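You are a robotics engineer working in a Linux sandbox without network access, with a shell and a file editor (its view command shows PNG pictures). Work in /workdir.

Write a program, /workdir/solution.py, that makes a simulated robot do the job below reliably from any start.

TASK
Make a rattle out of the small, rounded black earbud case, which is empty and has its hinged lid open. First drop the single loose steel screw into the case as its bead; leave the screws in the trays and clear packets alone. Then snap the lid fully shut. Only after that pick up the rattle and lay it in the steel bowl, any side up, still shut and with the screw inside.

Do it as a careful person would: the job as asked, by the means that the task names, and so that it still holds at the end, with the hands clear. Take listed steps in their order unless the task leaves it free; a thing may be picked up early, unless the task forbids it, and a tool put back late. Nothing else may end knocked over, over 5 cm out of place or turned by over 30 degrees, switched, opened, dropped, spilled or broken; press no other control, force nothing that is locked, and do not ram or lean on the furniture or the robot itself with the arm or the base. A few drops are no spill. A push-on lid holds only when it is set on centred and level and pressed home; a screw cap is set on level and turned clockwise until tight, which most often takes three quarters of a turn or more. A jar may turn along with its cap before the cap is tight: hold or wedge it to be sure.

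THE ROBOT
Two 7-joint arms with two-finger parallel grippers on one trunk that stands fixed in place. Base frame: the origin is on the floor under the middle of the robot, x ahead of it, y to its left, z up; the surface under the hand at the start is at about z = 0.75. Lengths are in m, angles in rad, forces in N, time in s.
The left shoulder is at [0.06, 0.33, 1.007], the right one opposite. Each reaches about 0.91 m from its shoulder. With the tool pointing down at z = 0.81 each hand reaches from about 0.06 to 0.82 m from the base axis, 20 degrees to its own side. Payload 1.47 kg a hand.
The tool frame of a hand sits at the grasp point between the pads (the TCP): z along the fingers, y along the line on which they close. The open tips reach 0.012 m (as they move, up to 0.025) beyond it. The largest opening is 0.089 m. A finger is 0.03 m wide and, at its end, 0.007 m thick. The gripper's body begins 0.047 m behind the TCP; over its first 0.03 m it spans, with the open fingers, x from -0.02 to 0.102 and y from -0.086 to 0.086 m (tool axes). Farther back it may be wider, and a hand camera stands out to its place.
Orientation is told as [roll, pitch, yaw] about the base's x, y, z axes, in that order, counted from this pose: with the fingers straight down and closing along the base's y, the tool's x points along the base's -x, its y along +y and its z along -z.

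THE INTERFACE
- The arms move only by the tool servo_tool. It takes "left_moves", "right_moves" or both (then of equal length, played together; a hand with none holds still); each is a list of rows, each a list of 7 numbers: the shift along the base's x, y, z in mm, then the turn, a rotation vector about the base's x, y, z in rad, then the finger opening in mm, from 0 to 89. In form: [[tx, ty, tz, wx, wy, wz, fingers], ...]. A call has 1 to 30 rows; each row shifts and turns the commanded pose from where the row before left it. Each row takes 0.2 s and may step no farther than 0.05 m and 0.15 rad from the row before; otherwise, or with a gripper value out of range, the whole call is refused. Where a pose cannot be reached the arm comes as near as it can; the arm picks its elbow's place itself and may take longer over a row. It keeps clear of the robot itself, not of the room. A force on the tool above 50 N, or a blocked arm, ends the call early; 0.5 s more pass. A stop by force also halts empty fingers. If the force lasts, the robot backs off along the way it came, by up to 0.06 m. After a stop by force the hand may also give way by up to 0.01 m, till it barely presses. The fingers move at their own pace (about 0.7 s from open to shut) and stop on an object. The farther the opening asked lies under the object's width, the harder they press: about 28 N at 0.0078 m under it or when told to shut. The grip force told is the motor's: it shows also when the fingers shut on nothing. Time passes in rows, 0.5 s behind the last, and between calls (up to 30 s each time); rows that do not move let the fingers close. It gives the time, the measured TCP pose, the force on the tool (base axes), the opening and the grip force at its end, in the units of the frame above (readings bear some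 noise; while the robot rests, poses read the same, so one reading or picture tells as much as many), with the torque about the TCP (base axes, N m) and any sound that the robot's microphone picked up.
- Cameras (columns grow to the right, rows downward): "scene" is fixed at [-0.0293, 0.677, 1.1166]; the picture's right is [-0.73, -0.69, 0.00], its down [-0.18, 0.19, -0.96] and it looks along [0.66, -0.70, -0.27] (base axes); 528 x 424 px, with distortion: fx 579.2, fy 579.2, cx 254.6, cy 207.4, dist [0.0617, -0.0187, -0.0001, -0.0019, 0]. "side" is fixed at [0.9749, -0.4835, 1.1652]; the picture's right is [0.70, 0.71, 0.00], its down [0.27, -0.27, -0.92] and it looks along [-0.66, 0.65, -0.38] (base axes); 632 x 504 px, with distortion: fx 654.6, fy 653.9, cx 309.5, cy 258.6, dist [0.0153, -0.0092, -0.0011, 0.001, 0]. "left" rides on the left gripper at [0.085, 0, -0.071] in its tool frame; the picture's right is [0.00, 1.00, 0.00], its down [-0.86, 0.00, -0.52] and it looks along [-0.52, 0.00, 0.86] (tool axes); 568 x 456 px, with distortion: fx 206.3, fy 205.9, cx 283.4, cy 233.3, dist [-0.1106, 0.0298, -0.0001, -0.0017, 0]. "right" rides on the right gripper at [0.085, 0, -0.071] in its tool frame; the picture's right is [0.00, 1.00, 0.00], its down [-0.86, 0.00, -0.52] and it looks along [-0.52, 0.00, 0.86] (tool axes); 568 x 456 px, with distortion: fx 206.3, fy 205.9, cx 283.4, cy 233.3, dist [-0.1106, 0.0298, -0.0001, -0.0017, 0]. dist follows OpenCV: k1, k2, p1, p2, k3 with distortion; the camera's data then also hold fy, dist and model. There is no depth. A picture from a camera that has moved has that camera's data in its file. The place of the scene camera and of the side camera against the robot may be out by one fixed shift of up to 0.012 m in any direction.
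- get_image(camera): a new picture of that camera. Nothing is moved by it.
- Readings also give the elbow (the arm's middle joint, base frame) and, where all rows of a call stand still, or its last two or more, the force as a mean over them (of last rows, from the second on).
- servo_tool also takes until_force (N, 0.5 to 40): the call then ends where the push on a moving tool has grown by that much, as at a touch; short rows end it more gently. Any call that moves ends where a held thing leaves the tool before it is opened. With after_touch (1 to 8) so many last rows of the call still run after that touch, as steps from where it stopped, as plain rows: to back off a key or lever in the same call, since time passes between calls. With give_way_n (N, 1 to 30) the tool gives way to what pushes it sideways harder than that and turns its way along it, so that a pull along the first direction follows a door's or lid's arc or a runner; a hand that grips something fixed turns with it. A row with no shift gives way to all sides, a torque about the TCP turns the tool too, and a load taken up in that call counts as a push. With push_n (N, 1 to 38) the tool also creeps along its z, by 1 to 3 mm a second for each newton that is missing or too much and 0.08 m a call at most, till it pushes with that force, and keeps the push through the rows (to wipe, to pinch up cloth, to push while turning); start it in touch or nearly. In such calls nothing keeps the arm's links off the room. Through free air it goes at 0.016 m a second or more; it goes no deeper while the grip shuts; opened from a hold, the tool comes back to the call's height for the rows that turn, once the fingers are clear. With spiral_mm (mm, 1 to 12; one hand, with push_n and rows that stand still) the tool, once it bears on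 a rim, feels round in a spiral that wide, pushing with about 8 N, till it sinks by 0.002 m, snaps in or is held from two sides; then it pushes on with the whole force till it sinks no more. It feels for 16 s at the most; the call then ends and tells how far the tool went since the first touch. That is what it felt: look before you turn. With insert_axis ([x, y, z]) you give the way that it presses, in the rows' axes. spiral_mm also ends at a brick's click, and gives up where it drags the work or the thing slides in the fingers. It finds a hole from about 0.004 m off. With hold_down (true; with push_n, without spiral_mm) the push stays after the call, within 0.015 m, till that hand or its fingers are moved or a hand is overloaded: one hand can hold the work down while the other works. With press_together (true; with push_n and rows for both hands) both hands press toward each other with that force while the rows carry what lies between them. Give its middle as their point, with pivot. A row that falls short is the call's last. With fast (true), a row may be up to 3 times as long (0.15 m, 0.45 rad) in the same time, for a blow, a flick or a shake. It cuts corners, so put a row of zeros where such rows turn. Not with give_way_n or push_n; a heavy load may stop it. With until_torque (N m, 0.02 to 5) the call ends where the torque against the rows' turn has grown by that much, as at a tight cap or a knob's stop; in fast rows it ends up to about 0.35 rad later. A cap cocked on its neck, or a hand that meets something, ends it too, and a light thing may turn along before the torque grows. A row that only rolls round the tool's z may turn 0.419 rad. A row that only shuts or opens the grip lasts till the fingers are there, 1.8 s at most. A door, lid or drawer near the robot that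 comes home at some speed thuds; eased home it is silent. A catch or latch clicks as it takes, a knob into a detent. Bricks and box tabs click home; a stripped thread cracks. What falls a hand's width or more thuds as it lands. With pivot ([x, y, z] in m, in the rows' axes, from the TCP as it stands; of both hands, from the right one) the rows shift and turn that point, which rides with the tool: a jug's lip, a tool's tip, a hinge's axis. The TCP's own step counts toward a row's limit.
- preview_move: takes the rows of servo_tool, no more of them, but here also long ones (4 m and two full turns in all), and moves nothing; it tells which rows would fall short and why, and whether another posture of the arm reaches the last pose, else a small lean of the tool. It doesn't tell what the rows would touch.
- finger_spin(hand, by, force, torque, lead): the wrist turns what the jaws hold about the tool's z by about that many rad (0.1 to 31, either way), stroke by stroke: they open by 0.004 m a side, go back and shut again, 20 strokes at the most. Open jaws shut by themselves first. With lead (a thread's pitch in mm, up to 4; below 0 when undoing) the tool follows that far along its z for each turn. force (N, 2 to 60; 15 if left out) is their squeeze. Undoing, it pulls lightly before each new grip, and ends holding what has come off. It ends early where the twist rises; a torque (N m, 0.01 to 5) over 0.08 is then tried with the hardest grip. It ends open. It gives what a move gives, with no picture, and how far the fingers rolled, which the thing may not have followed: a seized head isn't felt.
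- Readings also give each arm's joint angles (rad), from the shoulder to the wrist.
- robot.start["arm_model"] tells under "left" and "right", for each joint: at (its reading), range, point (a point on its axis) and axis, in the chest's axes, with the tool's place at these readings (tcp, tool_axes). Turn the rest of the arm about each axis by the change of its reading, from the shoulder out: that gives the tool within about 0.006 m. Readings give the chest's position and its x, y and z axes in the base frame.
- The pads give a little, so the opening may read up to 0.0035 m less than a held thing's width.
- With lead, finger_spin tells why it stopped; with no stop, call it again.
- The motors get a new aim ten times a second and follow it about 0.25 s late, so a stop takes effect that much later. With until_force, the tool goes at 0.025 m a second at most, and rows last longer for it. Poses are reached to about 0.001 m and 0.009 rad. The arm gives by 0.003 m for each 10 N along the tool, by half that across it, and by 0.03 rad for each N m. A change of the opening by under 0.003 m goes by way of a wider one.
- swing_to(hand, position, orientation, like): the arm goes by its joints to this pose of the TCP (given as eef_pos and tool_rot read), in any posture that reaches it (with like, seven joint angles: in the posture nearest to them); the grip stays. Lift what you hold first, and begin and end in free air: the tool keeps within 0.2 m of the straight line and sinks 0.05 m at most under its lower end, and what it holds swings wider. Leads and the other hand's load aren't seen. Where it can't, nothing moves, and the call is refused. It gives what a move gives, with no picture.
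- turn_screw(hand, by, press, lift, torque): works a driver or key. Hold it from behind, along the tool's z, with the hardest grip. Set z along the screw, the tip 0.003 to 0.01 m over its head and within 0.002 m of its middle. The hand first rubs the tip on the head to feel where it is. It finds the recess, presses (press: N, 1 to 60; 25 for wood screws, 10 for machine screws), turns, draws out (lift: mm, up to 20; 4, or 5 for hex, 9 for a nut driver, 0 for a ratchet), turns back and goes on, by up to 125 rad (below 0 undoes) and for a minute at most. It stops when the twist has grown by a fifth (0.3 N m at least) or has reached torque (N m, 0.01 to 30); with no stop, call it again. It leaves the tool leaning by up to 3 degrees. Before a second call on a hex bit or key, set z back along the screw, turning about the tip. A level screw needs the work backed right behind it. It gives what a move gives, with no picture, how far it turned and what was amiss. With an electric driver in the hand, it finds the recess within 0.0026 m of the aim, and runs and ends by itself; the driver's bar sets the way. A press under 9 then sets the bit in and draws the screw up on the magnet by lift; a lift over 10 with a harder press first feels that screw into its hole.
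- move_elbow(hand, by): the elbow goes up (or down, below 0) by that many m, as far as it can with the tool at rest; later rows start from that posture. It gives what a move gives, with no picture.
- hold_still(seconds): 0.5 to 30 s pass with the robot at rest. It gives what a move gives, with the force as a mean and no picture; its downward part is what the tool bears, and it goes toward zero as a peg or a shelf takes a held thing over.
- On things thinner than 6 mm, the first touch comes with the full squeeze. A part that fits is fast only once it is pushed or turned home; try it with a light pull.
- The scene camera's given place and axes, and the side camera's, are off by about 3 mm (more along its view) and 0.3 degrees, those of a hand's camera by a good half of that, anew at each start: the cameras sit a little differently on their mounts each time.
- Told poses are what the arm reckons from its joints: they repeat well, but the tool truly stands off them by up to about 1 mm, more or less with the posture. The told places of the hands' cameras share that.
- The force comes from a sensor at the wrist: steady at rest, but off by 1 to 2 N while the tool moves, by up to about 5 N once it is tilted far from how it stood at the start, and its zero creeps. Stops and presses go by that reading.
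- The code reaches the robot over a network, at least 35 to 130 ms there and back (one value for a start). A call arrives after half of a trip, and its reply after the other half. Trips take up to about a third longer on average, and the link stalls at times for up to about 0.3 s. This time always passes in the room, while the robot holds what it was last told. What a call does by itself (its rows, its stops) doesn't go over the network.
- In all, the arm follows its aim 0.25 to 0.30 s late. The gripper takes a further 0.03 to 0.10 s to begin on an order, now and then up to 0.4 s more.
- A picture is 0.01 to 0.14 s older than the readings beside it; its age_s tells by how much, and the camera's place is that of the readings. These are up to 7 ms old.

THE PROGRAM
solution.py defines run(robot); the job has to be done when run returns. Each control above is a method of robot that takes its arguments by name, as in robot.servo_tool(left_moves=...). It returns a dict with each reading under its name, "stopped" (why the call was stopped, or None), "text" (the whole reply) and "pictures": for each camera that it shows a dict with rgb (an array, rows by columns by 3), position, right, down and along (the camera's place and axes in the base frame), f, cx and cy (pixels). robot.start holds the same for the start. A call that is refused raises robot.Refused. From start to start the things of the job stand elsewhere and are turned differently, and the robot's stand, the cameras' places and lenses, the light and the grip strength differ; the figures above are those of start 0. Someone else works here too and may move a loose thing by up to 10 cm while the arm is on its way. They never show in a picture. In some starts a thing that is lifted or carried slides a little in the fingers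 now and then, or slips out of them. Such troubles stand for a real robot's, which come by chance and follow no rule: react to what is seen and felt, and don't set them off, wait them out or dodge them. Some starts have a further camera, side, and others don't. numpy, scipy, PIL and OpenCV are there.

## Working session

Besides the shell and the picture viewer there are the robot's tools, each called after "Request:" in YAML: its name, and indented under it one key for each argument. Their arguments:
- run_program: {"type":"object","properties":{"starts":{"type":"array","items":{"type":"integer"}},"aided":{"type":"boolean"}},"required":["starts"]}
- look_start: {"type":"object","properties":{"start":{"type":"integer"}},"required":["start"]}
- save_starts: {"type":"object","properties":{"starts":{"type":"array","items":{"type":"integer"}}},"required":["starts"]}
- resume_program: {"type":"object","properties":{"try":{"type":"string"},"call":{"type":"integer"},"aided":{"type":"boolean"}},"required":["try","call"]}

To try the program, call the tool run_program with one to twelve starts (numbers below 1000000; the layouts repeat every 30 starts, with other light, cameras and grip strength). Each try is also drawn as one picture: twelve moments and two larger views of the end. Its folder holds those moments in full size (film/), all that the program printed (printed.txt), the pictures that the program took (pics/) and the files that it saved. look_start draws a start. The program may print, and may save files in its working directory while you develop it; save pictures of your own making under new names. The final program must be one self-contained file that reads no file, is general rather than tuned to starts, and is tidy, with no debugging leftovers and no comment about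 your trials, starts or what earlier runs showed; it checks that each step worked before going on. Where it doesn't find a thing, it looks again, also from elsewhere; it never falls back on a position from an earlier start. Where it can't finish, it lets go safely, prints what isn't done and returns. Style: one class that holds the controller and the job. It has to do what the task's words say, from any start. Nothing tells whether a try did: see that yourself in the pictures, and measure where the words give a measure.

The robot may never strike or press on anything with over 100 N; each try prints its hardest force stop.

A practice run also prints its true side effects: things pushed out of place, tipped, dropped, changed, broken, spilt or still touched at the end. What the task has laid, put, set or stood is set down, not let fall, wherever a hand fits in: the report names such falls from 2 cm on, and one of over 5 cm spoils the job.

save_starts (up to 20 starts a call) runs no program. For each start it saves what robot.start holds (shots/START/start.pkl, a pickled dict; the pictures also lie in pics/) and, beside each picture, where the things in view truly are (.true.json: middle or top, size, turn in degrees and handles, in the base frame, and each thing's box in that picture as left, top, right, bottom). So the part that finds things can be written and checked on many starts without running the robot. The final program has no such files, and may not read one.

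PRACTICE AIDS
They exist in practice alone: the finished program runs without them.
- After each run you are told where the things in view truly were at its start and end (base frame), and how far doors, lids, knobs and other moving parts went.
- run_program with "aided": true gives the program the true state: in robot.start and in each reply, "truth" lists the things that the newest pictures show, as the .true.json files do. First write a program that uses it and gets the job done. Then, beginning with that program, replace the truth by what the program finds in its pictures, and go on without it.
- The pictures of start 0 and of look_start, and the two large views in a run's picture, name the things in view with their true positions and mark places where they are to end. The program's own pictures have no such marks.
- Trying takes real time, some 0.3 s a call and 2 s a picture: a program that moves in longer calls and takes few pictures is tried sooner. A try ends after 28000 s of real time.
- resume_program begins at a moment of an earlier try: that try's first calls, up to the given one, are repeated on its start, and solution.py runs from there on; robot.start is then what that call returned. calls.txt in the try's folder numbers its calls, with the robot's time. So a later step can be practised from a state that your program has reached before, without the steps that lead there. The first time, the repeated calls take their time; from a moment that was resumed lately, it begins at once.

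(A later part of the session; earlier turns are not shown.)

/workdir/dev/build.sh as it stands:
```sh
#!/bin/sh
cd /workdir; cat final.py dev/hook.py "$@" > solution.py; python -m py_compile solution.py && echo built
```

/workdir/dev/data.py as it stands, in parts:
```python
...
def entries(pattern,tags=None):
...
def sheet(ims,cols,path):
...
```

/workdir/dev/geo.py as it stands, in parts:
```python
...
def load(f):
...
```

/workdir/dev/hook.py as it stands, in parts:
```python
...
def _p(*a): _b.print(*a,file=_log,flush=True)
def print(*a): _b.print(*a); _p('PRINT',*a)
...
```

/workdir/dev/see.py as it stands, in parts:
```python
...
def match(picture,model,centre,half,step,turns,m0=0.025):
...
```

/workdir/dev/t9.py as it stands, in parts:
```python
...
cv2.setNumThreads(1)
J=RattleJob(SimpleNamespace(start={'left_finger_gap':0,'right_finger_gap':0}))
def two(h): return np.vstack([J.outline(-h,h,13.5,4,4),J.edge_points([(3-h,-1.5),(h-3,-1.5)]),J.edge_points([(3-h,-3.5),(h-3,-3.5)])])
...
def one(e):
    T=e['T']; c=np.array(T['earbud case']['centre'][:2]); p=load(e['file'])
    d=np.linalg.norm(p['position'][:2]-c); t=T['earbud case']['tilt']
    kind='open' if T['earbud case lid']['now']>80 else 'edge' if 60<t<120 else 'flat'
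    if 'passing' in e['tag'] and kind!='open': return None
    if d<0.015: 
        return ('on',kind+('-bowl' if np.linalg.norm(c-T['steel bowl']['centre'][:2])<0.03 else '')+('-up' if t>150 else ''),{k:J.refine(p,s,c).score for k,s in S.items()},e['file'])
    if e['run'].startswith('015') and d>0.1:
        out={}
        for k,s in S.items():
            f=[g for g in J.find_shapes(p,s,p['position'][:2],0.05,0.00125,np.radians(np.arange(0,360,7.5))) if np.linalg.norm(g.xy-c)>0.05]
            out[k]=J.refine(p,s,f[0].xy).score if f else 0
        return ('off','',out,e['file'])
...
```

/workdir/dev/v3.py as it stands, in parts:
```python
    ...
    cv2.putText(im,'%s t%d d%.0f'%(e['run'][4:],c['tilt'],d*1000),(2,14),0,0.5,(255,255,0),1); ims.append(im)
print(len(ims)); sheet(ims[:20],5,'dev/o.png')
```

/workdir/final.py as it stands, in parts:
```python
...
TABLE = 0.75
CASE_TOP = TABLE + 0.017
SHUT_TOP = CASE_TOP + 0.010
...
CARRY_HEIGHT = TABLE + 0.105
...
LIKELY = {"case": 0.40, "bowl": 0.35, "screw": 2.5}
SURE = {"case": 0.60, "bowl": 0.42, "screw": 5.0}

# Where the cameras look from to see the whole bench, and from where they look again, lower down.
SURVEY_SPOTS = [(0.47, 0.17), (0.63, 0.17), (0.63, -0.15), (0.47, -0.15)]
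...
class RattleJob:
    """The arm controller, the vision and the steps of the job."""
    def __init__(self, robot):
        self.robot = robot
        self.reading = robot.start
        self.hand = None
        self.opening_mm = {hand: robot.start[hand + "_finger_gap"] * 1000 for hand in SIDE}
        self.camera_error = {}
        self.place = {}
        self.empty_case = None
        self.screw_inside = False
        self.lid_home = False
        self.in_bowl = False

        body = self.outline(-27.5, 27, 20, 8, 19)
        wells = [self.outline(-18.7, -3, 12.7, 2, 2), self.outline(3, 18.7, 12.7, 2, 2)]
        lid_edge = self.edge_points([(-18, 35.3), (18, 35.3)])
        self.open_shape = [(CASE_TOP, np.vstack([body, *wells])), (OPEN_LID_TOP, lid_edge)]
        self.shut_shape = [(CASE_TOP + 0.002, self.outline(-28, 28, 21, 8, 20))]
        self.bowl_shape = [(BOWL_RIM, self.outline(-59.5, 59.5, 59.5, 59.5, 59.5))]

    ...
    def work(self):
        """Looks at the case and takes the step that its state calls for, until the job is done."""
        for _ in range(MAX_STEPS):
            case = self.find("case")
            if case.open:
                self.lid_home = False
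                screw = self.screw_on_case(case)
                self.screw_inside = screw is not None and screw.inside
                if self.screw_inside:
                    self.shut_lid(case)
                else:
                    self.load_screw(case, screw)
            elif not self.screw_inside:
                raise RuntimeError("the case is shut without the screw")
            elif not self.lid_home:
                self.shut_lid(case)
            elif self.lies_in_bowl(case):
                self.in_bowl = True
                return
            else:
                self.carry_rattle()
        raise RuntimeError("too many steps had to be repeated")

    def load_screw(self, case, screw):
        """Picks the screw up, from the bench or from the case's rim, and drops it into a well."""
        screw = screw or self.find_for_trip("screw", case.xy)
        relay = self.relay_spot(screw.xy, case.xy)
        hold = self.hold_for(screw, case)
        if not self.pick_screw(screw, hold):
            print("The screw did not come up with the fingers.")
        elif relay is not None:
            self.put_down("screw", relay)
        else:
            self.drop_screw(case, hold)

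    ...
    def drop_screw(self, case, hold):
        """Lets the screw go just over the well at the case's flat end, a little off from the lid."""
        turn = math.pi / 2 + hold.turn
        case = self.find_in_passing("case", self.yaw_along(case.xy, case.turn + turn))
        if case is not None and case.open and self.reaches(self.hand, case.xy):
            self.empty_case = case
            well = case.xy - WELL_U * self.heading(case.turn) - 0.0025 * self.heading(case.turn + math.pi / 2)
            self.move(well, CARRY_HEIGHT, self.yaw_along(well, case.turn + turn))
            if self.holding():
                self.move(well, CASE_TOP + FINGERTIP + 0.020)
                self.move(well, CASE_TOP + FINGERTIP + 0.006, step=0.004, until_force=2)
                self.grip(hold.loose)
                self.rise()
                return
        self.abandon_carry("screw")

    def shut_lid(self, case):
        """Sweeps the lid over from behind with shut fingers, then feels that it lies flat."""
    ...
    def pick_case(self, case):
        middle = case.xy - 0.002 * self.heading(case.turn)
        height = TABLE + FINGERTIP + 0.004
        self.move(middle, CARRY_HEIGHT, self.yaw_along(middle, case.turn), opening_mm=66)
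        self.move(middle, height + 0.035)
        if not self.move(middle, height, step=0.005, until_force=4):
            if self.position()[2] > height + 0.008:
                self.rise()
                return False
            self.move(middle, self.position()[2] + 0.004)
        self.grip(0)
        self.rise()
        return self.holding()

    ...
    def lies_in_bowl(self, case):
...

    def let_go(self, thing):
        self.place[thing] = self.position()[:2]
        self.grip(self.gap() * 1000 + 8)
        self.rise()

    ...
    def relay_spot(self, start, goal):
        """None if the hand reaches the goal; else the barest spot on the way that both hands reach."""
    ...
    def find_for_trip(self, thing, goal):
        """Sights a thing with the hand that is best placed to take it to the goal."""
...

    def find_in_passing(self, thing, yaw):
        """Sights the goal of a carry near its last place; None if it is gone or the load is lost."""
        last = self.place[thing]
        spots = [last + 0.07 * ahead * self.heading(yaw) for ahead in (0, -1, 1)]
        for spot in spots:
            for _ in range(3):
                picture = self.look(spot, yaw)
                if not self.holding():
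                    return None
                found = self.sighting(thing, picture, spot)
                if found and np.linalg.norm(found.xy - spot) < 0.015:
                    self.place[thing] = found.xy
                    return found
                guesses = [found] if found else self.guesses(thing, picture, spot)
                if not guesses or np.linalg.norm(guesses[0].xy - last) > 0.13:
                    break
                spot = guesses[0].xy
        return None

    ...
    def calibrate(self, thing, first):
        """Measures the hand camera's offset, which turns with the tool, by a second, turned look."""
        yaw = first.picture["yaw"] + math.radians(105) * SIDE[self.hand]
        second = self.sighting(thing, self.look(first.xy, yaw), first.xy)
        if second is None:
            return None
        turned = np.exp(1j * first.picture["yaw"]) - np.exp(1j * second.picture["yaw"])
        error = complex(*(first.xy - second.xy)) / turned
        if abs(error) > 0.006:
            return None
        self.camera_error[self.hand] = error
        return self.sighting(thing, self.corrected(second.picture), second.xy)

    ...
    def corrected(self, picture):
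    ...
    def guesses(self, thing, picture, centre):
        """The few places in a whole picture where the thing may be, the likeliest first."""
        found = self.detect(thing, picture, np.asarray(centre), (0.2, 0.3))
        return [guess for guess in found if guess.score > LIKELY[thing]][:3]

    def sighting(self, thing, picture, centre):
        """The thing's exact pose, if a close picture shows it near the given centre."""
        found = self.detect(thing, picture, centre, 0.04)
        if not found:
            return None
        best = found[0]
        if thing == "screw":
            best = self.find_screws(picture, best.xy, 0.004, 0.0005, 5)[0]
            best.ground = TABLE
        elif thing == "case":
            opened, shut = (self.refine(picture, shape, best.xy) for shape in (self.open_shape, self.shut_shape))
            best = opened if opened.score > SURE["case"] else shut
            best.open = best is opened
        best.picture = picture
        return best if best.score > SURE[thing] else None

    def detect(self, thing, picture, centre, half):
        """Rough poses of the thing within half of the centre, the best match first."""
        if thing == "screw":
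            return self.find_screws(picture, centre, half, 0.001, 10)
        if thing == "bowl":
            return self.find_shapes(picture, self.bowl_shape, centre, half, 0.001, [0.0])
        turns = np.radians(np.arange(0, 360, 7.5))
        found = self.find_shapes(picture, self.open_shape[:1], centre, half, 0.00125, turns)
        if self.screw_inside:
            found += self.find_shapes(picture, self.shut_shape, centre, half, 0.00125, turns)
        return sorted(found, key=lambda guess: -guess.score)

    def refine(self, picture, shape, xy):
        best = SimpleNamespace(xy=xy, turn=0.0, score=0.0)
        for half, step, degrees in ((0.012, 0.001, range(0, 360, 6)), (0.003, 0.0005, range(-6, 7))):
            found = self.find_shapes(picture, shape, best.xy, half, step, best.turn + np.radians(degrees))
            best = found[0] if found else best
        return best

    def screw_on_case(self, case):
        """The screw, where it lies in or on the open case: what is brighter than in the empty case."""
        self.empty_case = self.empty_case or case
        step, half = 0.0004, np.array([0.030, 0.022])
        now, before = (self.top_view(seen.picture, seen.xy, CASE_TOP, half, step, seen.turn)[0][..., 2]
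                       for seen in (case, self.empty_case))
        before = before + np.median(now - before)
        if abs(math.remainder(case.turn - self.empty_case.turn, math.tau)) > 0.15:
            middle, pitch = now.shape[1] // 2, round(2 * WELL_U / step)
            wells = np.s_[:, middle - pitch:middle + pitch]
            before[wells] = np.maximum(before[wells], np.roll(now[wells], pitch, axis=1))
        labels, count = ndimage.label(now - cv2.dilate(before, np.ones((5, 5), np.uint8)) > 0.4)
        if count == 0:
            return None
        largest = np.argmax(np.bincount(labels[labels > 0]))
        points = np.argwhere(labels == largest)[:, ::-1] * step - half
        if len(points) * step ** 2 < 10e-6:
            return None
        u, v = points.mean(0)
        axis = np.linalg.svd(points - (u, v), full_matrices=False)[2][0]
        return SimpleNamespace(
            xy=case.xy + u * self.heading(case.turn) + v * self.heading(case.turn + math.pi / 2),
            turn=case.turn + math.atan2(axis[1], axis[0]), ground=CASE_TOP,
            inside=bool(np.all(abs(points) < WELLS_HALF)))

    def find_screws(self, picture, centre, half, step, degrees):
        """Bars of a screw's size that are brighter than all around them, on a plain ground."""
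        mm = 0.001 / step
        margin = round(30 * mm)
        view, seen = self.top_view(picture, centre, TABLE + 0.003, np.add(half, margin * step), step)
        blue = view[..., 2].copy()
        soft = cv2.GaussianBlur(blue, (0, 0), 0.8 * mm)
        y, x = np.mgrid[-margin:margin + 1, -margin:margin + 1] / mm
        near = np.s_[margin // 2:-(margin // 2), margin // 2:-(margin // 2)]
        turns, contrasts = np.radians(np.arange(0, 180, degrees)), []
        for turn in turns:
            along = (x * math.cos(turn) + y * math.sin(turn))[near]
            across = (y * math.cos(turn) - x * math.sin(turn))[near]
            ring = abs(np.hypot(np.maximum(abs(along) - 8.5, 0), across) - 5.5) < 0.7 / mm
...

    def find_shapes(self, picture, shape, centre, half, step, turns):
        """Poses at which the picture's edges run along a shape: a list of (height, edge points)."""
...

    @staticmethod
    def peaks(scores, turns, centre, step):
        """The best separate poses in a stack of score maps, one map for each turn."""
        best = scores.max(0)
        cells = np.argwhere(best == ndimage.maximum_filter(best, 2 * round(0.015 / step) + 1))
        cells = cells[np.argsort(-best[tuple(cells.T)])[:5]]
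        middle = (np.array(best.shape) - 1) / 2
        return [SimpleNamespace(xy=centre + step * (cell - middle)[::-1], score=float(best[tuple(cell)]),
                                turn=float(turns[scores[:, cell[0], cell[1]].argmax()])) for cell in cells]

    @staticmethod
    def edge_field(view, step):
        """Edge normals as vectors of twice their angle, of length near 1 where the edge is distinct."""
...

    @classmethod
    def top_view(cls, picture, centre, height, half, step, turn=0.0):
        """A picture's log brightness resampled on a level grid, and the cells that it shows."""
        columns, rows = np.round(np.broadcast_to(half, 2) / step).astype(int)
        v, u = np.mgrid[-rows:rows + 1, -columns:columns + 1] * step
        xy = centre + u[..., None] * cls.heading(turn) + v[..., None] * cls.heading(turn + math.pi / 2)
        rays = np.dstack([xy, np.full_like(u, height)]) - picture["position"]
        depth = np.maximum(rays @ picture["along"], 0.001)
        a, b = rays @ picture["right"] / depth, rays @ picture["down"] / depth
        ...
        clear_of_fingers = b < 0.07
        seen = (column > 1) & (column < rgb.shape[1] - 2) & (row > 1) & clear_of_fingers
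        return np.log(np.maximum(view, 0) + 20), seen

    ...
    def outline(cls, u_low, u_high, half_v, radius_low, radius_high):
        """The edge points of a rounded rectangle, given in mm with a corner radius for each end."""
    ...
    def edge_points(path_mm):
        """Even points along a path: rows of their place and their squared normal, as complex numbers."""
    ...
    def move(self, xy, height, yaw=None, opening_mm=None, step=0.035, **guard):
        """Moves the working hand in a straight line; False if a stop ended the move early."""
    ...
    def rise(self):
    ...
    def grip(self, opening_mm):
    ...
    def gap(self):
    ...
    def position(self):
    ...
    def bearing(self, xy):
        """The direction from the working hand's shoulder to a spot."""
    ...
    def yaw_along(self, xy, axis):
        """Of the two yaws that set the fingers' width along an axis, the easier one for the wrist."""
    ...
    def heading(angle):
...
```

```bash
cd /workdir && cat > dev/t10.py <<'EOF'
import sys,time; sys.path.insert(0,'dev'); sys.path.insert(0,'.')
from data import *; from geo import load; from final import *
from multiprocessing import Pool
cv2.setNumThreads(1)
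J=RattleJob(SimpleNamespace(start={'left_finger_gap':0,'right_finger_gap':0}))
def two(h): return np.vstack([J.outline(-h,h,13.5,4,4),J.edge_points([(3-h,-1.5),(h-3,-1.5)]),J.edge_points([(3-h,-3.5),(h-3,-3.5)])])
S={'flat':J.shut_shape,'edge':[(TABLE+0.030,two(27.5))],'end':[(TABLE+0.040,two(21))]}
def col(p,f):
    v=np.exp(J.top_view(p,f.xy,SHUT_TOP,(0.019,0.011),0.001,f.turn)[0])-20
    return np.round(np.median(v,(0,1))),np.round(np.median(p['rgb'][:250]))
def one(e):
    T=e['T']; c=np.array(T['earbud case']['centre'][:2]); p=load(e['file'])
    d=np.linalg.norm(p['position'][:2]-c); t=T['earbud case']['tilt']
    kind='open' if T['earbud case lid']['now']>80 else 'edge' if 60<t<120 else 'flat'
    if 'passing' in e['tag'] or (kind=='open' and d<0.1): return None
    if d<0.015:
        f=J.refine(p,S[kind],c); return ('on',kind,f.score,col(p,f),e['file'],None)
    if e['run'].startswith('015') and d>0.1:
        out=[]
        for k,s in S.items():
            f=[g for g in J.find_shapes(p,s,p['position'][:2],0.05,0.00125,np.radians(np.arange(0,360,7.5))) if np.linalg.norm(g.xy-c)>0.05]
            if f: out.append((J.refine(p,s,f[0].xy),k))
        f,k=max(out,key=lambda q:q[0].score)
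        return ('off',k,f.score,col(p,f),e['file'],np.uint8(np.clip(np.exp(J.top_view(p,f.xy,SHUT_TOP,0.05,0.0005,f.turn)[0])-20,0,255)))
E=[e for pat in ('008*','014*','015*') for e in entries(pat) if e['cam']!='scene']
R=[r for r in Pool(2).map(one,E) if r]
on=[r for r in R if r[0]=='on']; M=np.array([r[3][0] for r in on]); print('on rgb',M.min(0),M.max(0),'max/min',(M.max(1)/M.min(1)).max())
for r in sorted(on,key=lambda r:r[2])[:6]: print(r[:5])
off=sorted([r for r in R if r[0]=='off'],key=lambda r:-r[2])[:18]
for r in off: print(r[1],round(r[2],2),r[3])
sheet([r[5] for r in off],6,'dev/o.png')
EOF
time python dev/t10.py
```

```text
on rgb [23. 23. 25.] [75. 75. 79.] max/min 1.3050847
('on', 'flat', 0.7423925399780273, (array([23., 23., 25.], dtype=float32), np.float64(46.0)), '/workdir/runs/014_start24/pics/085_left.png')
('on', 'flat', 0.7457329034805298, (array([49., 52., 55.], dtype=float32), np.float64(88.0)), '/workdir/runs/015_start0/pics/188_left.png')
('on', 'flat', 0.7518966794013977, (array([47., 49., 51.], dtype=float32), np.float64(100.0)), '/workdir/runs/015_start0/pics/081_left.png')
('on', 'flat', 0.7543102502822876, (array([48., 51., 54.], dtype=float32), np.float64(91.0)), '/workdir/runs/015_start0/pics/126_left.png')
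('on', 'flat', 0.754944920539856, (array([48., 51., 55.], dtype=float32), np.float64(88.0)), '/workdir/runs/015_start0/pics/184_left.png')
('on', 'flat', 0.7624287009239197, (array([32., 33., 35.], dtype=float32), np.float64(70.0)), '/workdir/runs/014_start22/pics/101_left.png')
edge 0.7 (array([234., 230., 212.], dtype=float32), np.float64(120.0))
edge 0.65 (array([88., 68., 57.], dtype=float32), np.float64(81.0))
end 0.65 (array([229., 226., 204.], dtype=float32), np.float64(119.0))
end 0.65 (array([223., 219., 198.], dtype=float32), np.float64(115.0))
flat 0.64 (array([254., 254., 254.], dtype=float32), np.float64(114.0))
edge 0.63 (array([223., 161.,  74.], dtype=float32), np.float64(104.0))
end 0.62 (array([209., 134.,  65.], dtype=float32), np.float64(106.0))
end 0.62 (array([202., 135.,  61.], dtype=float32), np.float64(99.0))
edge 0.62 (array([184., 127.,  41.], dtype=float32), np.float64(110.0))
edge 0.62 (array([205., 139.,  52.], dtype=float32), np.float64(119.0))
edge 0.61 (array([119., 166., 114.], dtype=float32), np.float64(121.0))
edge 0.61 (array([126., 121., 106.], dtype=float32), np.float64(121.0))
edge 0.61 (array([140., 244., 155.], dtype=float32), np.float64(111.0))
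end 0.6 (array([253., 254., 252.], dtype=float32), np.float64(155.0))
end 0.6 (array([190., 121.,  57.], dtype=float32), np.float64(98.0))
edge 0.6 (array([153., 150., 143.], dtype=float32), np.float64(81.0))
flat 0.6 (array([172., 171., 162.], dtype=float32), np.float64(107.0))
edge 0.59 (array([73., 56., 39.], dtype=float32), np.float64(70.0))
real	0m47.677s
user	1m23.867s
sys	0m0.480s
```

View /workdir/dev/o.png

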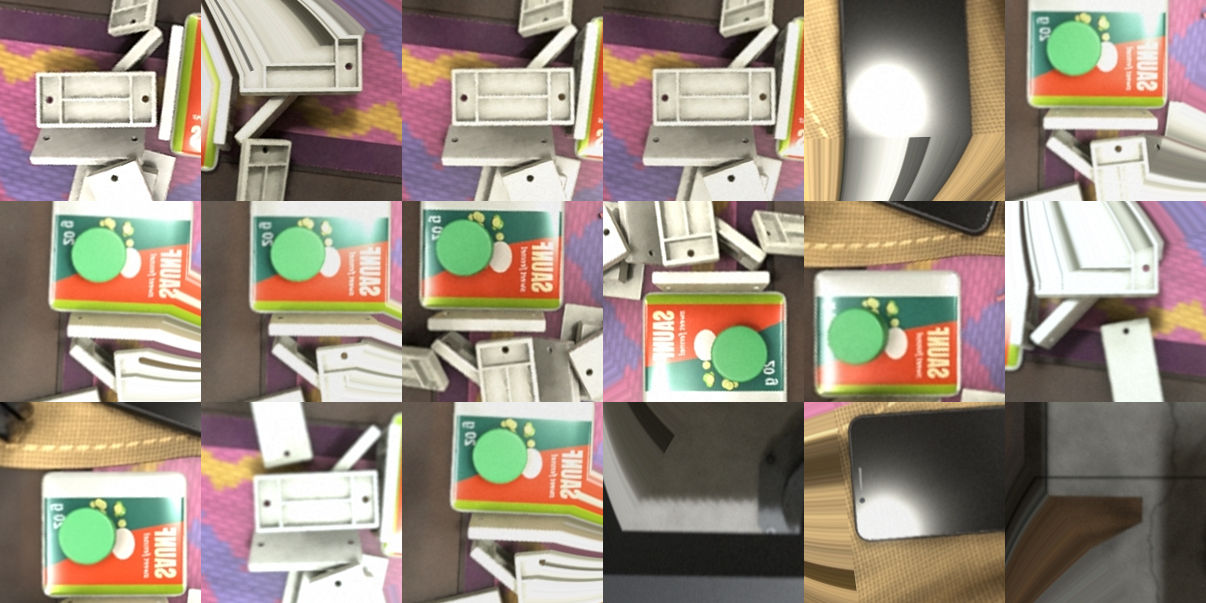

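```bash
cd /workdir && grep -B7 -A3 "did not come up" runs/015_start26/log.txt | sed 's/ J \[[^]]*\]//' | cut -c1-220; grep -n -E "bowl" runs/014_start8/log.txt | sed 's/ J \[[^]]*\]//' | cut -c1-170
python - <<'EOF'
s=open('final.py').read()
def rep(a,b):
    global s
    assert s.count(a)==1,(s.count(a),a)
    s=s.replace(a,b)
def between(a,b,new):
    global s
    i=s.index(a); j=s.index(b,i); s=s[:i]+new+s[j:]
rep('''        self.shut_shape = [(CASE_TOP + 0.002, self.outline(-28, 28, 21, 8, 20))]
''','''        lying = [(CASE_TOP + 0.002, self.outline(-28, 28, 21, 8, 20))]
        self.shut_shapes = [lying, [(TABLE + 0.030, self.side_outline(27.5))], [(TABLE + 0.040, self.side_outline(21))]]
''')
between('''            if case.open:
                self.lid_home = False''','''            elif self.lies_in_bowl(case):''','''            if case.open and self.lid_home:
                self.screw_inside = self.lid_home = False
            if not self.screw_inside:
                self.load_screw(case)
            elif not self.lid_home:
                self.shut_lid(case)
''')
between('''    def load_screw(self''','''        relay = self.relay_spot(screw.xy''','''    def load_screw(self, case):
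        """Unless the screw is seen inside, takes it from the bench or the rim and drops it into a well."""
        if not case.open:
            raise RuntimeError("the case is shut without the screw")
        screw = self.screw_on_case(case)
        if screw is None:
            self.empty_case = case
            screw = self.find_for_trip("screw", case.xy)
        elif screw.inside:
            self.screw_inside = True
            return
''')
rep('''        turn = math.pi / 2 + hold.turn
        case = self.find_in_passing("case", self.yaw_along(case.xy, case.turn + turn))
''','''        case = self.find_in_passing("case")
''')
rep('''self.yaw_along(well, case.turn + turn))''','''self.yaw_along(well, case.turn + math.pi / 2 + hold.turn))''')
rep('''                self.grip(hold.loose)
                self.rise()
                return''','''                self.let_go("screw", hold.loose)
                return''')
rep('''    def let_go(self, thing):
        self.place[thing] = self.position()[:2]
        self.grip(self.gap() * 1000 + 8)''','''    def let_go(self, thing, opening_mm=None):
        self.place[thing] = self.position()[:2]
        self.grip(opening_mm or self.gap() * 1000 + 8)''')
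rep('''    def find_in_passing(self, thing, yaw):''','''    def find_in_passing(self, thing, yaw=None):''')
rep('''        spots = [last + 0.07 * ahead * self.heading(yaw) for ahead in (0, -1, 1)]
        for spot in spots:
''','''        back = self.heading(self.bearing(last) + math.pi if yaw is None else yaw)
        for spot in (last, last - 0.07 * back, last + 0.07 * back):
''')
rep('''        return self.sighting(thing, self.corrected(second.picture), second.xy)''','''        return self.sighting(thing, self.corrected(first.picture), first.xy)''')
rep('''            opened, shut = (self.refine(picture, shape, best.xy) for shape in (self.open_shape, self.shut_shape))
            best = opened if opened.score > SURE["case"] else shut
''','''            opened = self.refine(picture, self.open_shape, best.xy)
            shut = (self.refine(picture, shape, found[0].xy) for shape in self.shut_shapes)
            best = opened if opened.score > SURE["case"] else max(shut, key=lambda match: match.score)
''')
between('''        found = self.detect(thing, picture, np.asarray(centre), (0.2, 0.3))''','''
    def sighting(self''','''        kept = []
        for guess in self.detect(thing, picture, np.asarray(centre), (0.2, 0.3)):
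            if guess.score > LIKELY[thing] and all(np.linalg.norm(guess.xy - other.xy) > 0.015 for other in kept):
                kept.append(guess)
        return kept[:3]
''')
between('''        found = self.find_shapes(picture, self.open_shape[:1]''','''    def refine(self''','''        shapes = [self.open_shape[:1]] + (self.shut_shapes if self.screw_inside else [])
        found = [guess for shape in shapes for guess in self.find_shapes(picture, shape, centre, half, 0.00125, turns)]
        return sorted((guess for guess in found if self.is_black(picture, guess)), key=lambda guess: -guess.score)

    def is_black(self, picture, guess):
        view = self.top_view(picture, guess.xy, SHUT_TOP, (0.019, 0.011), 0.001, guess.turn)[0]
        return np.exp(np.percentile(view.max(2), 25)) - BLACK_LEVEL < 115

''')
rep('''np.log(np.maximum(view, 0) + 20)''','''np.log(np.maximum(view, 0) + BLACK_LEVEL)''')
rep('''# Where the cameras look from''','''# What is added to a picture's values before their logarithm is taken, against the grain in the dark.
BLACK_LEVEL = 20

# Where the cameras look from''')
between('''    def screw_on_case(self''','''        u, v = points.mean(0)''','''    def screw_on_case(self, case):
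        """The screw, if it was let go there and lies in or on the case: what is brighter than before."""
        if self.empty_case is None or np.linalg.norm(self.place["screw"] - self.empty_case.xy) > 0.05:
            return None
        step, half = 0.0004, np.array([0.030, 0.022])
        now, before = (self.top_view(seen.picture, seen.xy, CASE_TOP, half, step, seen.turn)[0][..., 2].copy()
                       for seen in (case, self.empty_case))
        before = self.aligned(before, now)
        gain = now - cv2.dilate(before, np.ones((3, 3), np.uint8)) - np.median(now - before)
        labels, count = ndimage.label(gain > 0.25)
        if count == 0:
            return None
        brightest = 1 + np.argmax(ndimage.sum(gain ** 2, labels, range(1, count + 1)))
        points = np.argwhere(labels == brightest)[:, ::-1] * step - half
        if len(points) * step ** 2 < 8e-6:
            return None
''')
rep('''    def find_screws(self''','''    @staticmethod
    def aligned(view, target):
        """A view, shifted and turned by the little that makes it cover the target."""
        warp = np.eye(2, 3, dtype=np.float32)
        try:
            warp = cv2.findTransformECC(target, view, warp.copy(), cv2.MOTION_EUCLIDEAN, (3, 30, 1e-4), None, 5)[1]
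        except cv2.error:
            return view
        return cv2.warpAffine(view, warp, view.shape[::-1], flags=cv2.INTER_LINEAR | cv2.WARP_INVERSE_MAP,
                              borderMode=cv2.BORDER_REPLICATE)

    def find_screws(self''')
rep('''    @staticmethod
    def edge_points(path_mm):''','''    @classmethod
    def side_outline(cls, half_length):
        """The edge points of the shut case when it stands on a side: its outline and the lid's seam."""
        seam = [cls.edge_points([(3 - half_length, v), (half_length - 3, v)]) for v in (-1.5, -3.5)]
        return np.vstack([cls.outline(-half_length, half_length, 13.5, 4, 4), *seam])

    @staticmethod
    def edge_points(path_mm):''')
rep('''"case": 0.60, "bowl": 0.42''','''"case": 0.62, "bowl": 0.42''')
open('final.py','w').write(s)
EOF
sed -n 100,150p final.py
```

```text
   SIGHT case [ 0.5889 -0.0726] 320 score 0.79 False ERR [0.9 0.4] 2
108 180.8 l carry_rattle>pick_case>move [0.5871, -0.0722, 0.8541] [-0.002, 0.0, 2.442] F [-0.1, 0.1, -0.2] gap 0.0665 
109 182.6 l carry_rattle>pick_case>move [0.5878, -0.0715, 0.8145] [-0.003, 0.002, 2.444] F [0.3, -0.1, 0.0] gap 0.0665 
110 184.9 l carry_rattle>pick_case>move [0.5875, -0.071, 0.7795] [0.006, -0.002, 2.444] F [0.1, -0.3, 0.2] gap 0.0665 
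111 186.7 l carry_rattle>pick_case>grip [0.5876, -0.0711, 0.7799] [0.006, 0.0, 2.444] F [0.2, -0.1, -0.1] gap 0.0423 
112 189.2 l carry_rattle>pick_case>rise>move [0.5875, -0.0714, 0.8545] [-0.004, 0.005, 2.443] F [0.0, -0.1, -0.1] gap 0.0 ['stopped in row 6 (left hand): the held thing left the tool; the commanded pose is now the measur
113 190.0 l carry_rattle>pick_case>rise>move [0.5872, -0.0715, 0.8553] [-0.004, 0.005, 2.443] F [0.1, -0.2, -0.3] gap 0.0 
PRINT The case did not come up with the fingers.
114 191.5 l find>examine>look>move [0.5208, -0.0201, 0.8549] [0.004, 0.0, 2.487] F [0.2, -0.3, 0.2] gap 0.0 
115 PIC find>examine>look
   SIGHT case [ 0.5897 -0.0791] 317 score 0.82 False ERR [ 0.7 -0.1] 1
8:   GUESS bowl [([0.455, 0.189], 0.71)] [0.453, 0.189, 0.773]
13:   GUESS bowl [] [0.453, 0.189, 0.773]
20:   GUESS bowl [] [0.453, 0.189, 0.773]
25:   GUESS bowl [] [0.453, 0.189, 0.773]
70:   SIGHT bowl None [0.455 0.189] [0.402, 0.26, 0.773]
73:   GUESS bowl [([0.402, 0.26], 0.61)] [0.402, 0.26, 0.773]
76:   SIGHT bowl [0.402 0.26 ] 0 score 0.62  ERR [-0.  0.] 44
94:64 113.4 l lay_in_bowl>find_in_passing>look>move [0.4124, 0.1756, 0.8556] [-0.005, 0.007, -1.443] F [-0.1, 0.0, -0.4] gap 0.0422 
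95:65 PIC carry_rattle>lay_in_bowl>find_in_passing>look
96:   SIGHT bowl [0.402 0.261] 0 score 0.61  ERR [-0.  1.] 44
97:66 114.7 l carry_rattle>lay_in_bowl>move [0.4012, 0.2604, 0.8549] [0.002, -0.003, -1.445] F [-0.4, -0.3, 0.0] gap 0.0422 
98:67 115.5 l carry_rattle>lay_in_bowl>move [0.4027, 0.2618, 0.836] [0.002, -0.003, -1.445] F [0.0, -0.3, -0.7] gap 0.0422 
99:68 120.0 l carry_rattle>lay_in_bowl>touch_down>move [0.4024, 0.2615, 0.784] [0.002, -0.003, -1.445] F [-0.8, -0.3, 0.3] gap 0.0422 ['stopped in row 20 (left hand): the
100:69 121.0 l carry_rattle>lay_in_bowl>let_go>grip [0.4025, 0.2615, 0.784] [-0.007, -0.002, -1.445] F [-0.5, 0.1, -0.2] gap 0.0505 
101:70 122.7 l lay_in_bowl>let_go>rise>move [0.4015, 0.2615, 0.8546] [0.003, 0.005, -1.445] F [-0.4, -0.1, -0.7] gap 0.0505 
107:PRINT The rattle lies shut in the bowl.
        undone = [text for text, done in steps.items() if not done]
        print(f"Not done: {'; '.join(undone)}." if undone else "The rattle lies shut in the bowl.")

    def work(self):
        """Looks at the case and takes the step that its state calls for, until the job is done."""
        for _ in range(MAX_STEPS):
            case = self.find("case")
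            if case.open and self.lid_home:
                self.screw_inside = self.lid_home = False
            if not self.screw_inside:
                self.load_screw(case)
            elif not self.lid_home:
                self.shut_lid(case)
            elif self.lies_in_bowl(case):
                self.in_bowl = True
                return
            else:
                self.carry_rattle()
        raise RuntimeError("too many steps had to be repeated")

    def load_screw(self, case):
        """Unless the screw is seen inside, takes it from the bench or the rim and drops it into a well."""
        if not case.open:
            raise RuntimeError("the case is shut without the screw")
        screw = self.screw_on_case(case)
        if screw is None:
            self.empty_case = case
            screw = self.find_for_trip("screw", case.xy)
        elif screw.inside:
            self.screw_inside = True
            return
        relay = self.relay_spot(screw.xy, case.xy)
        hold = self.hold_for(screw, case)
        if not self.pick_screw(screw, hold):
            print("The screw did not come up with the fingers.")
        elif relay is not None:
            self.put_down("screw", relay)
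        else:
            self.drop_screw(case, hold)

    def hold_for(self, screw, case):
        """The hold by the ends, unless the other one keeps the knuckles better off the lid and the bowl."""
        obstacles = [(case.xy + 0.030 * self.heading(case.turn + math.pi / 2), 0.025)]
        if "bowl" in self.place:
            obstacles.append((self.place["bowl"], 0.055))

        def room(hold):
            knuckle = 0.030 * self.heading(screw.turn + hold.turn + math.pi / 2)
            return min(np.linalg.norm(screw.xy + side * knuckle - xy) - radius
                       for side in (-1, 1) for xy, radius in obstacles)
```

```bash
cd /workdir && python - <<'EOF'
s=open('final.py').read()
def rep(a,b):
    global s
    assert s.count(a)==1,(s.count(a),a)
    s=s.replace(a,b)
rep('''> height + 0.008:''','''> height + 0.013:''')
rep('''self.position()[2] + 0.004)''','''self.position()[2] + 0.002)''')
open('final.py','w').write(s)
EOF
cat > dev/x8.py <<'EOF'
class _X(_Dev):
    left=1
    def find_in_passing(s,thing,yaw=None):
        if thing!='bowl' or s.left==0: return super().find_in_passing(thing,yaw)
        s.left=0; s.move(s.place['bowl'],CARRY_HEIGHT); s.grip(55); s.grip(0); s.again=s.place['bowl'][1]>0.3
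        return None
    def lies_in_bowl(s,case):
        r=super().lies_in_bowl(case)
        if r and s.again: s.again=False; return False
        return r
_JOB=_X
EOF
dev/build.sh dev/x8.py
```

```text
built
```

Request:
run_program:
  starts: [0,4]
  aided: true

```text
start 0: the program ran to its end; ended at 147 s after 85 calls; force stops 0; side effects: none; picture: runs/016_start0/film.png
truly, at the start (base frame, m): screw middle [0.532, 0.034, 0.752], turned 43.0 degrees; earbud case middle [0.599, -0.117, 0.76], turned -42.0 degrees; earbud case lid middle [0.62, -0.094, 0.789], turned to 100.0 degrees (shut 0.0, open 100.0); steel bowl middle [0.59, 0.33, 0.773], turned 149.0 degrees; blanking plate middle [0.654, 0.024, 0.768], turned 180.0 degrees; black phone middle [0.699, -0.149, 0.759], turned -71.0 degrees
truly, at the end (base frame, m): screw middle [0.582, 0.32, 0.765], turned 127.0 degrees; earbud case middle [0.585, 0.33, 0.764], turned 74.0 degrees; earbud case lid middle [0.586, 0.33, 0.778], turned to 0.0 degrees (shut 0.0, open 100.0); steel bowl middle [0.585, 0.327, 0.773], turned 152.0 degrees; jute sacking middle [0.723, -0.344, 0.76], its own corners [[0.52, -0.113, 0.753], [0.619, -0.646, 0.752], [0.949, -0.586, 0.754], [0.846, -0.077, 0.754]], 70% lying open; clear wrapper middle [0.734, 0.425, 0.754], its own corners [[0.763, 0.368, 0.752], [0.78, 0.467, 0.752], [0.71, 0.483, 0.755], [0.685, 0.386, 0.752]], 98% lying open
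truly, parts that move: earbud case lid turns from 0 (shut) to 100 (open) degrees: 100 at the start, -0 to 100 on the way, 0 at the end; piano switch rocker turns from 0 (shut) to 10 (open) degrees: 0 at the start, 0 to 0 on the way, 0 at the end
The case slipped out of the fingers.
The rattle lies shut in the bowl.

start 4: the program ran to its end; ended at 112 s after 62 calls; force stops 0; side effects: none; picture: runs/016_start4/film.png
truly, at the start (base frame, m): screw middle [0.442, 0.001, 0.752], turned -125.0 degrees; earbud case middle [0.549, -0.117, 0.76], turned -42.0 degrees; earbud case lid middle [0.57, -0.094, 0.789], turned to 100.0 degrees (shut 0.0, open 100.0); steel bowl middle [0.431, 0.157, 0.773], turned 179.0 degrees; blanking plate middle [0.604, 0.024, 0.768], turned 180.0 degrees; blanking plate middle [0.668, 0.035, 0.782], turned -97.0 degrees; blanking plate middle [0.653, 0.027, 0.766], turned 37.0 degrees; blanking plate middle [0.656, 0.0, 0.765], turned -180.0 degrees; green bottle cap middle [0.641, -0.038, 0.762], turned -90.0 degrees; blanking plate middle [0.692, 0.039, 0.764], turned -97.0 degrees; fennel sachet middle [0.655, -0.039, 0.754], its own corners [[0.614, -0.004, 0.754], [0.614, -0.074, 0.754], [0.695, -0.074, 0.754], [0.695, -0.004, 0.754]], 100% lying open; blanking plate middle [0.726, 0.011, 0.774], turned 152.0 degrees; socket insert middle [0.721, 0.022, 0.76], turned 7.0 degrees; black phone middle [0.649, -0.149, 0.759], turned -71.0 degrees; piano switch rocker middle [0.779, 0.223, 0.771], turned to 0.0 degrees (shut 0.0, open 10.0); jute sacking middle [0.674, -0.344, 0.76], its own corners [[0.472, -0.115, 0.753], [0.569, -0.646, 0.752], [0.899, -0.586, 0.754], [0.796, -0.077, 0.754]], 70%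 lying open
truly, at the end (base frame, m): screw middle [0.434, 0.178, 0.765], turned -154.0 degrees; earbud case middle [0.437, 0.162, 0.764], turned -73.0 degrees; earbud case lid middle [0.436, 0.162, 0.778], turned to -0.0 degrees (shut 0.0, open 100.0); steel bowl middle [0.432, 0.156, 0.773], turned 179.0 degrees; jute sacking middle [0.673, -0.344, 0.76], its own corners [[0.471, -0.112, 0.753], [0.569, -0.646, 0.752], [0.899, -0.586, 0.754], [0.796, -0.077, 0.754]], 70% lying open; green card scrap middle [0.66, 0.534, 0.753], its own corners [[0.631, 0.55, 0.753], [0.666, 0.501, 0.753], [0.689, 0.518, 0.752], [0.654, 0.566, 0.754]], 100% lying open; clear wrapper middle [0.684, 0.425, 0.754], its own corners [[0.713, 0.368, 0.752], [0.73, 0.467, 0.752], [0.66, 0.483, 0.755], [0.635, 0.386, 0.752]], 98% lying open
truly, parts that move: earbud case lid turns from 0 (shut) to 100 (open) degrees: 100 at the start, -0 to 100 on the way, -0 at the end; piano switch rocker turns from 0 (shut) to 10 (open) degrees: 0 at the start, 0 to 0 on the way, 0 at the end
The case slipped out of the fingers.
The rattle lies shut in the bowl.
```

```bash
cd /workdir && python dev/summ.py '016*'; sed 's/ J \[[^]]*\]//' runs/016_start0/log.txt | tail -32 | cut -c1-190
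```

```text
016_start0 calls 85 case 0.81 screw 25.67 bowl 0.61 err 2.1 click ['The case slipped out of the finger', 'The rattle lies shut in the bowl.']
016_start4 calls 62 case 0.84 screw 30.91 bowl 0.62 err 2.0 click ['The case slipped out of the finger', 'The rattle lies shut in the bowl.']
61 112.5 l carry_rattle>lay_in_bowl>find_in_passing>grip [0.589, 0.3294, 0.8564] [0.0, 0.0, 2.443] F [-0.1, -0.1, -0.3] gap 0.0551 
62 113.6 l carry_rattle>lay_in_bowl>find_in_passing>grip [0.589, 0.3294, 0.8564] [0.001, 0.0, 2.443] F [0.0, 0.0, -0.2] gap 0.0 
PRINT The case slipped out of the fingers.
63 115.4 l find>examine>look>move [0.5035, 0.3298, 0.8548] [-0.002, 0.0, 3.136] F [0.1, -0.2, -0.1] gap 0.0 
64 PIC find>examine>look
   SIGHT case [0.5878 0.3244] 323 score 0.85 False ERR [-0.2  0.4] 0
65 116.9 l find>examine>look>move [0.5046, 0.3306, 0.8555] [-0.002, 0.0, -3.14] F [0.3, -0.2, -0.8] gap 0.0 
66 PIC carry_rattle>find>examine>look
   SIGHT bowl [0.588 0.333] 0 score 0.64  ERR [-1.  1.] 30
67 118.5 l find>examine>look>move [0.5022, 0.3253, 0.8545] [-0.002, 0.0, 3.135] F [-0.1, -0.4, -0.1] gap 0.0 
68 PIC find_for_trip>find>examine>look
   SIGHT case [0.588  0.3249] 323 score 0.84 False ERR [0.  0.9] 0
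69 120.8 l carry_rattle>pick_case>move [0.5867, 0.3264, 0.8551] [0.002, -0.003, 2.492] F [0.6, -0.2, 0.1] gap 0.0659 
70 121.8 l carry_rattle>pick_case>move [0.5861, 0.3264, 0.8147] [0.002, -0.003, 2.496] F [0.2, -0.4, 0.4] gap 0.0659 
71 124.1 l carry_rattle>pick_case>move [0.5865, 0.3262, 0.7843] [0.003, 0.005, 2.494] F [0.0, 0.6, 0.2] gap 0.0659 ['stopped in row 8 (left hand): the force on the tool changed by as much as
72 124.9 l carry_rattle>pick_case>move [0.5865, 0.3266, 0.7867] [-0.007, -0.002, 2.494] F [0.3, 0.3, -0.2] gap 0.0659 
73 126.5 l carry_rattle>pick_case>grip [0.5864, 0.3264, 0.7869] [-0.007, -0.002, 2.494] F [0.0, -0.1, 0.0] gap 0.0422 
74 128.1 l carry_rattle>pick_case>rise>move [0.5861, 0.3261, 0.8547] [0.004, 0.005, 2.496] F [0.1, -0.1, -0.4] gap 0.0422 
75 131.7 l find_in_passing>find_in_passing>look>move [0.5652, 0.2518, 0.8543] [0.002, -0.005, -1.845] F [0.4, 0.1, -0.7] gap 0.0422 
76 PIC lay_in_bowl>find_in_passing>find_in_passing>look
   SIGHT bowl [0.584 0.327] 0 score 0.69  ERR [-1.  0.] 28
77 132.9 l carry_rattle>lay_in_bowl>move [0.5837, 0.3264, 0.8551] [-0.002, 0.003, -1.845] F [0.2, -0.4, -0.4] gap 0.0422 
78 133.7 l carry_rattle>lay_in_bowl>move [0.5843, 0.327, 0.836] [0.0, 0.002, -1.845] F [-0.4, -0.6, -0.1] gap 0.0422 
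79 138.1 l carry_rattle>lay_in_bowl>touch_down>move [0.5847, 0.3269, 0.787] [0.0, -0.002, -1.843] F [-0.2, -0.1, 0.2] gap 0.0422 ['stopped in row 19 (left hand): the force on the tool change
80 139.0 l carry_rattle>lay_in_bowl>let_go>grip [0.5847, 0.3269, 0.7869] [0.0, -0.002, -1.843] F [0.0, -0.2, -0.2] gap 0.05 
81 140.6 l lay_in_bowl>let_go>rise>move [0.5842, 0.3269, 0.8543] [0.0, -0.002, -1.843] F [0.1, 0.0, -0.4] gap 0.05 
82 143.4 l find>examine>look>move [0.4995, 0.3275, 0.8562] [0.005, 0.002, 3.135] F [0.1, -0.2, -0.3] gap 0.05 
83 PIC find>examine>look
   SIGHT case [0.587  0.3322] 74 score 0.83 False ERR [2.  2.1] -0
84 145.1 l clear_hands>park>move [0.4989, 0.3269, 0.9] [-0.007, 0.002, 3.136] F [0.0, -0.1, -0.6] gap 0.05 
85 146.8 l clear_hands>park>move [0.3602, 0.4198, 0.9994] [0.005, -0.002, -2.845] F [0.5, -0.4, -0.5] gap 0.05 
PRINT The rattle lies shut in the bowl.
```

```bash
cd /workdir; cat > dev/x7.py <<'EOF'
import random
MAX_STEPS=40
class _X(_Dev):
    left=6
    def find_in_passing(s,thing,yaw=None):
        if thing!='case' or s.left==0: return super().find_in_passing(thing,yaw)
        T=s.robot.T; c=np.array(T['earbud case']['centre'][:2]); a=math.radians(T['earbud case']['yaw'])
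        if s.left==6: s.home=s.position()[:2]; random.seed(int(s.home[0]*1e5))
        s.left-=1
        look=c+0.085*s.heading(s.bearing(c)+math.pi); u,v=s.heading(a),s.heading(a+math.pi/2)
        xy=[c+random.uniform(-.02,.02)*u+random.uniform(-.02,.02)*v, c-0.04*v-0.01*u,(look+c)/2,look,(look+s.home)/2,s.home][s.left]
        s.move(xy,CARRY_HEIGHT,s.reading[s.hand+'_tool_rot'][2]+random.uniform(-.5,.5))
        o=s.opening_mm[s.hand]; s.grip(26); s.grip(o); s.reading=s.robot.hold_still(seconds=1.0); s.robot.get_image(camera='scene'); t=T['screw']; d=t['centre'][:2]-c
        _p('RES',s.left,'fell by',np.round(1000*(t['centre'][:2]-xy)),'uv %.0f %.0f'%(1000*d@u,1000*d@v),t['centre'],t['yaw'],t.get('tilt'))
        return None
    def shut_lid(s,case): raise RuntimeError('dev end')
_JOB=_X
EOF
dev/build.sh dev/x7.py
```

```text
built
```

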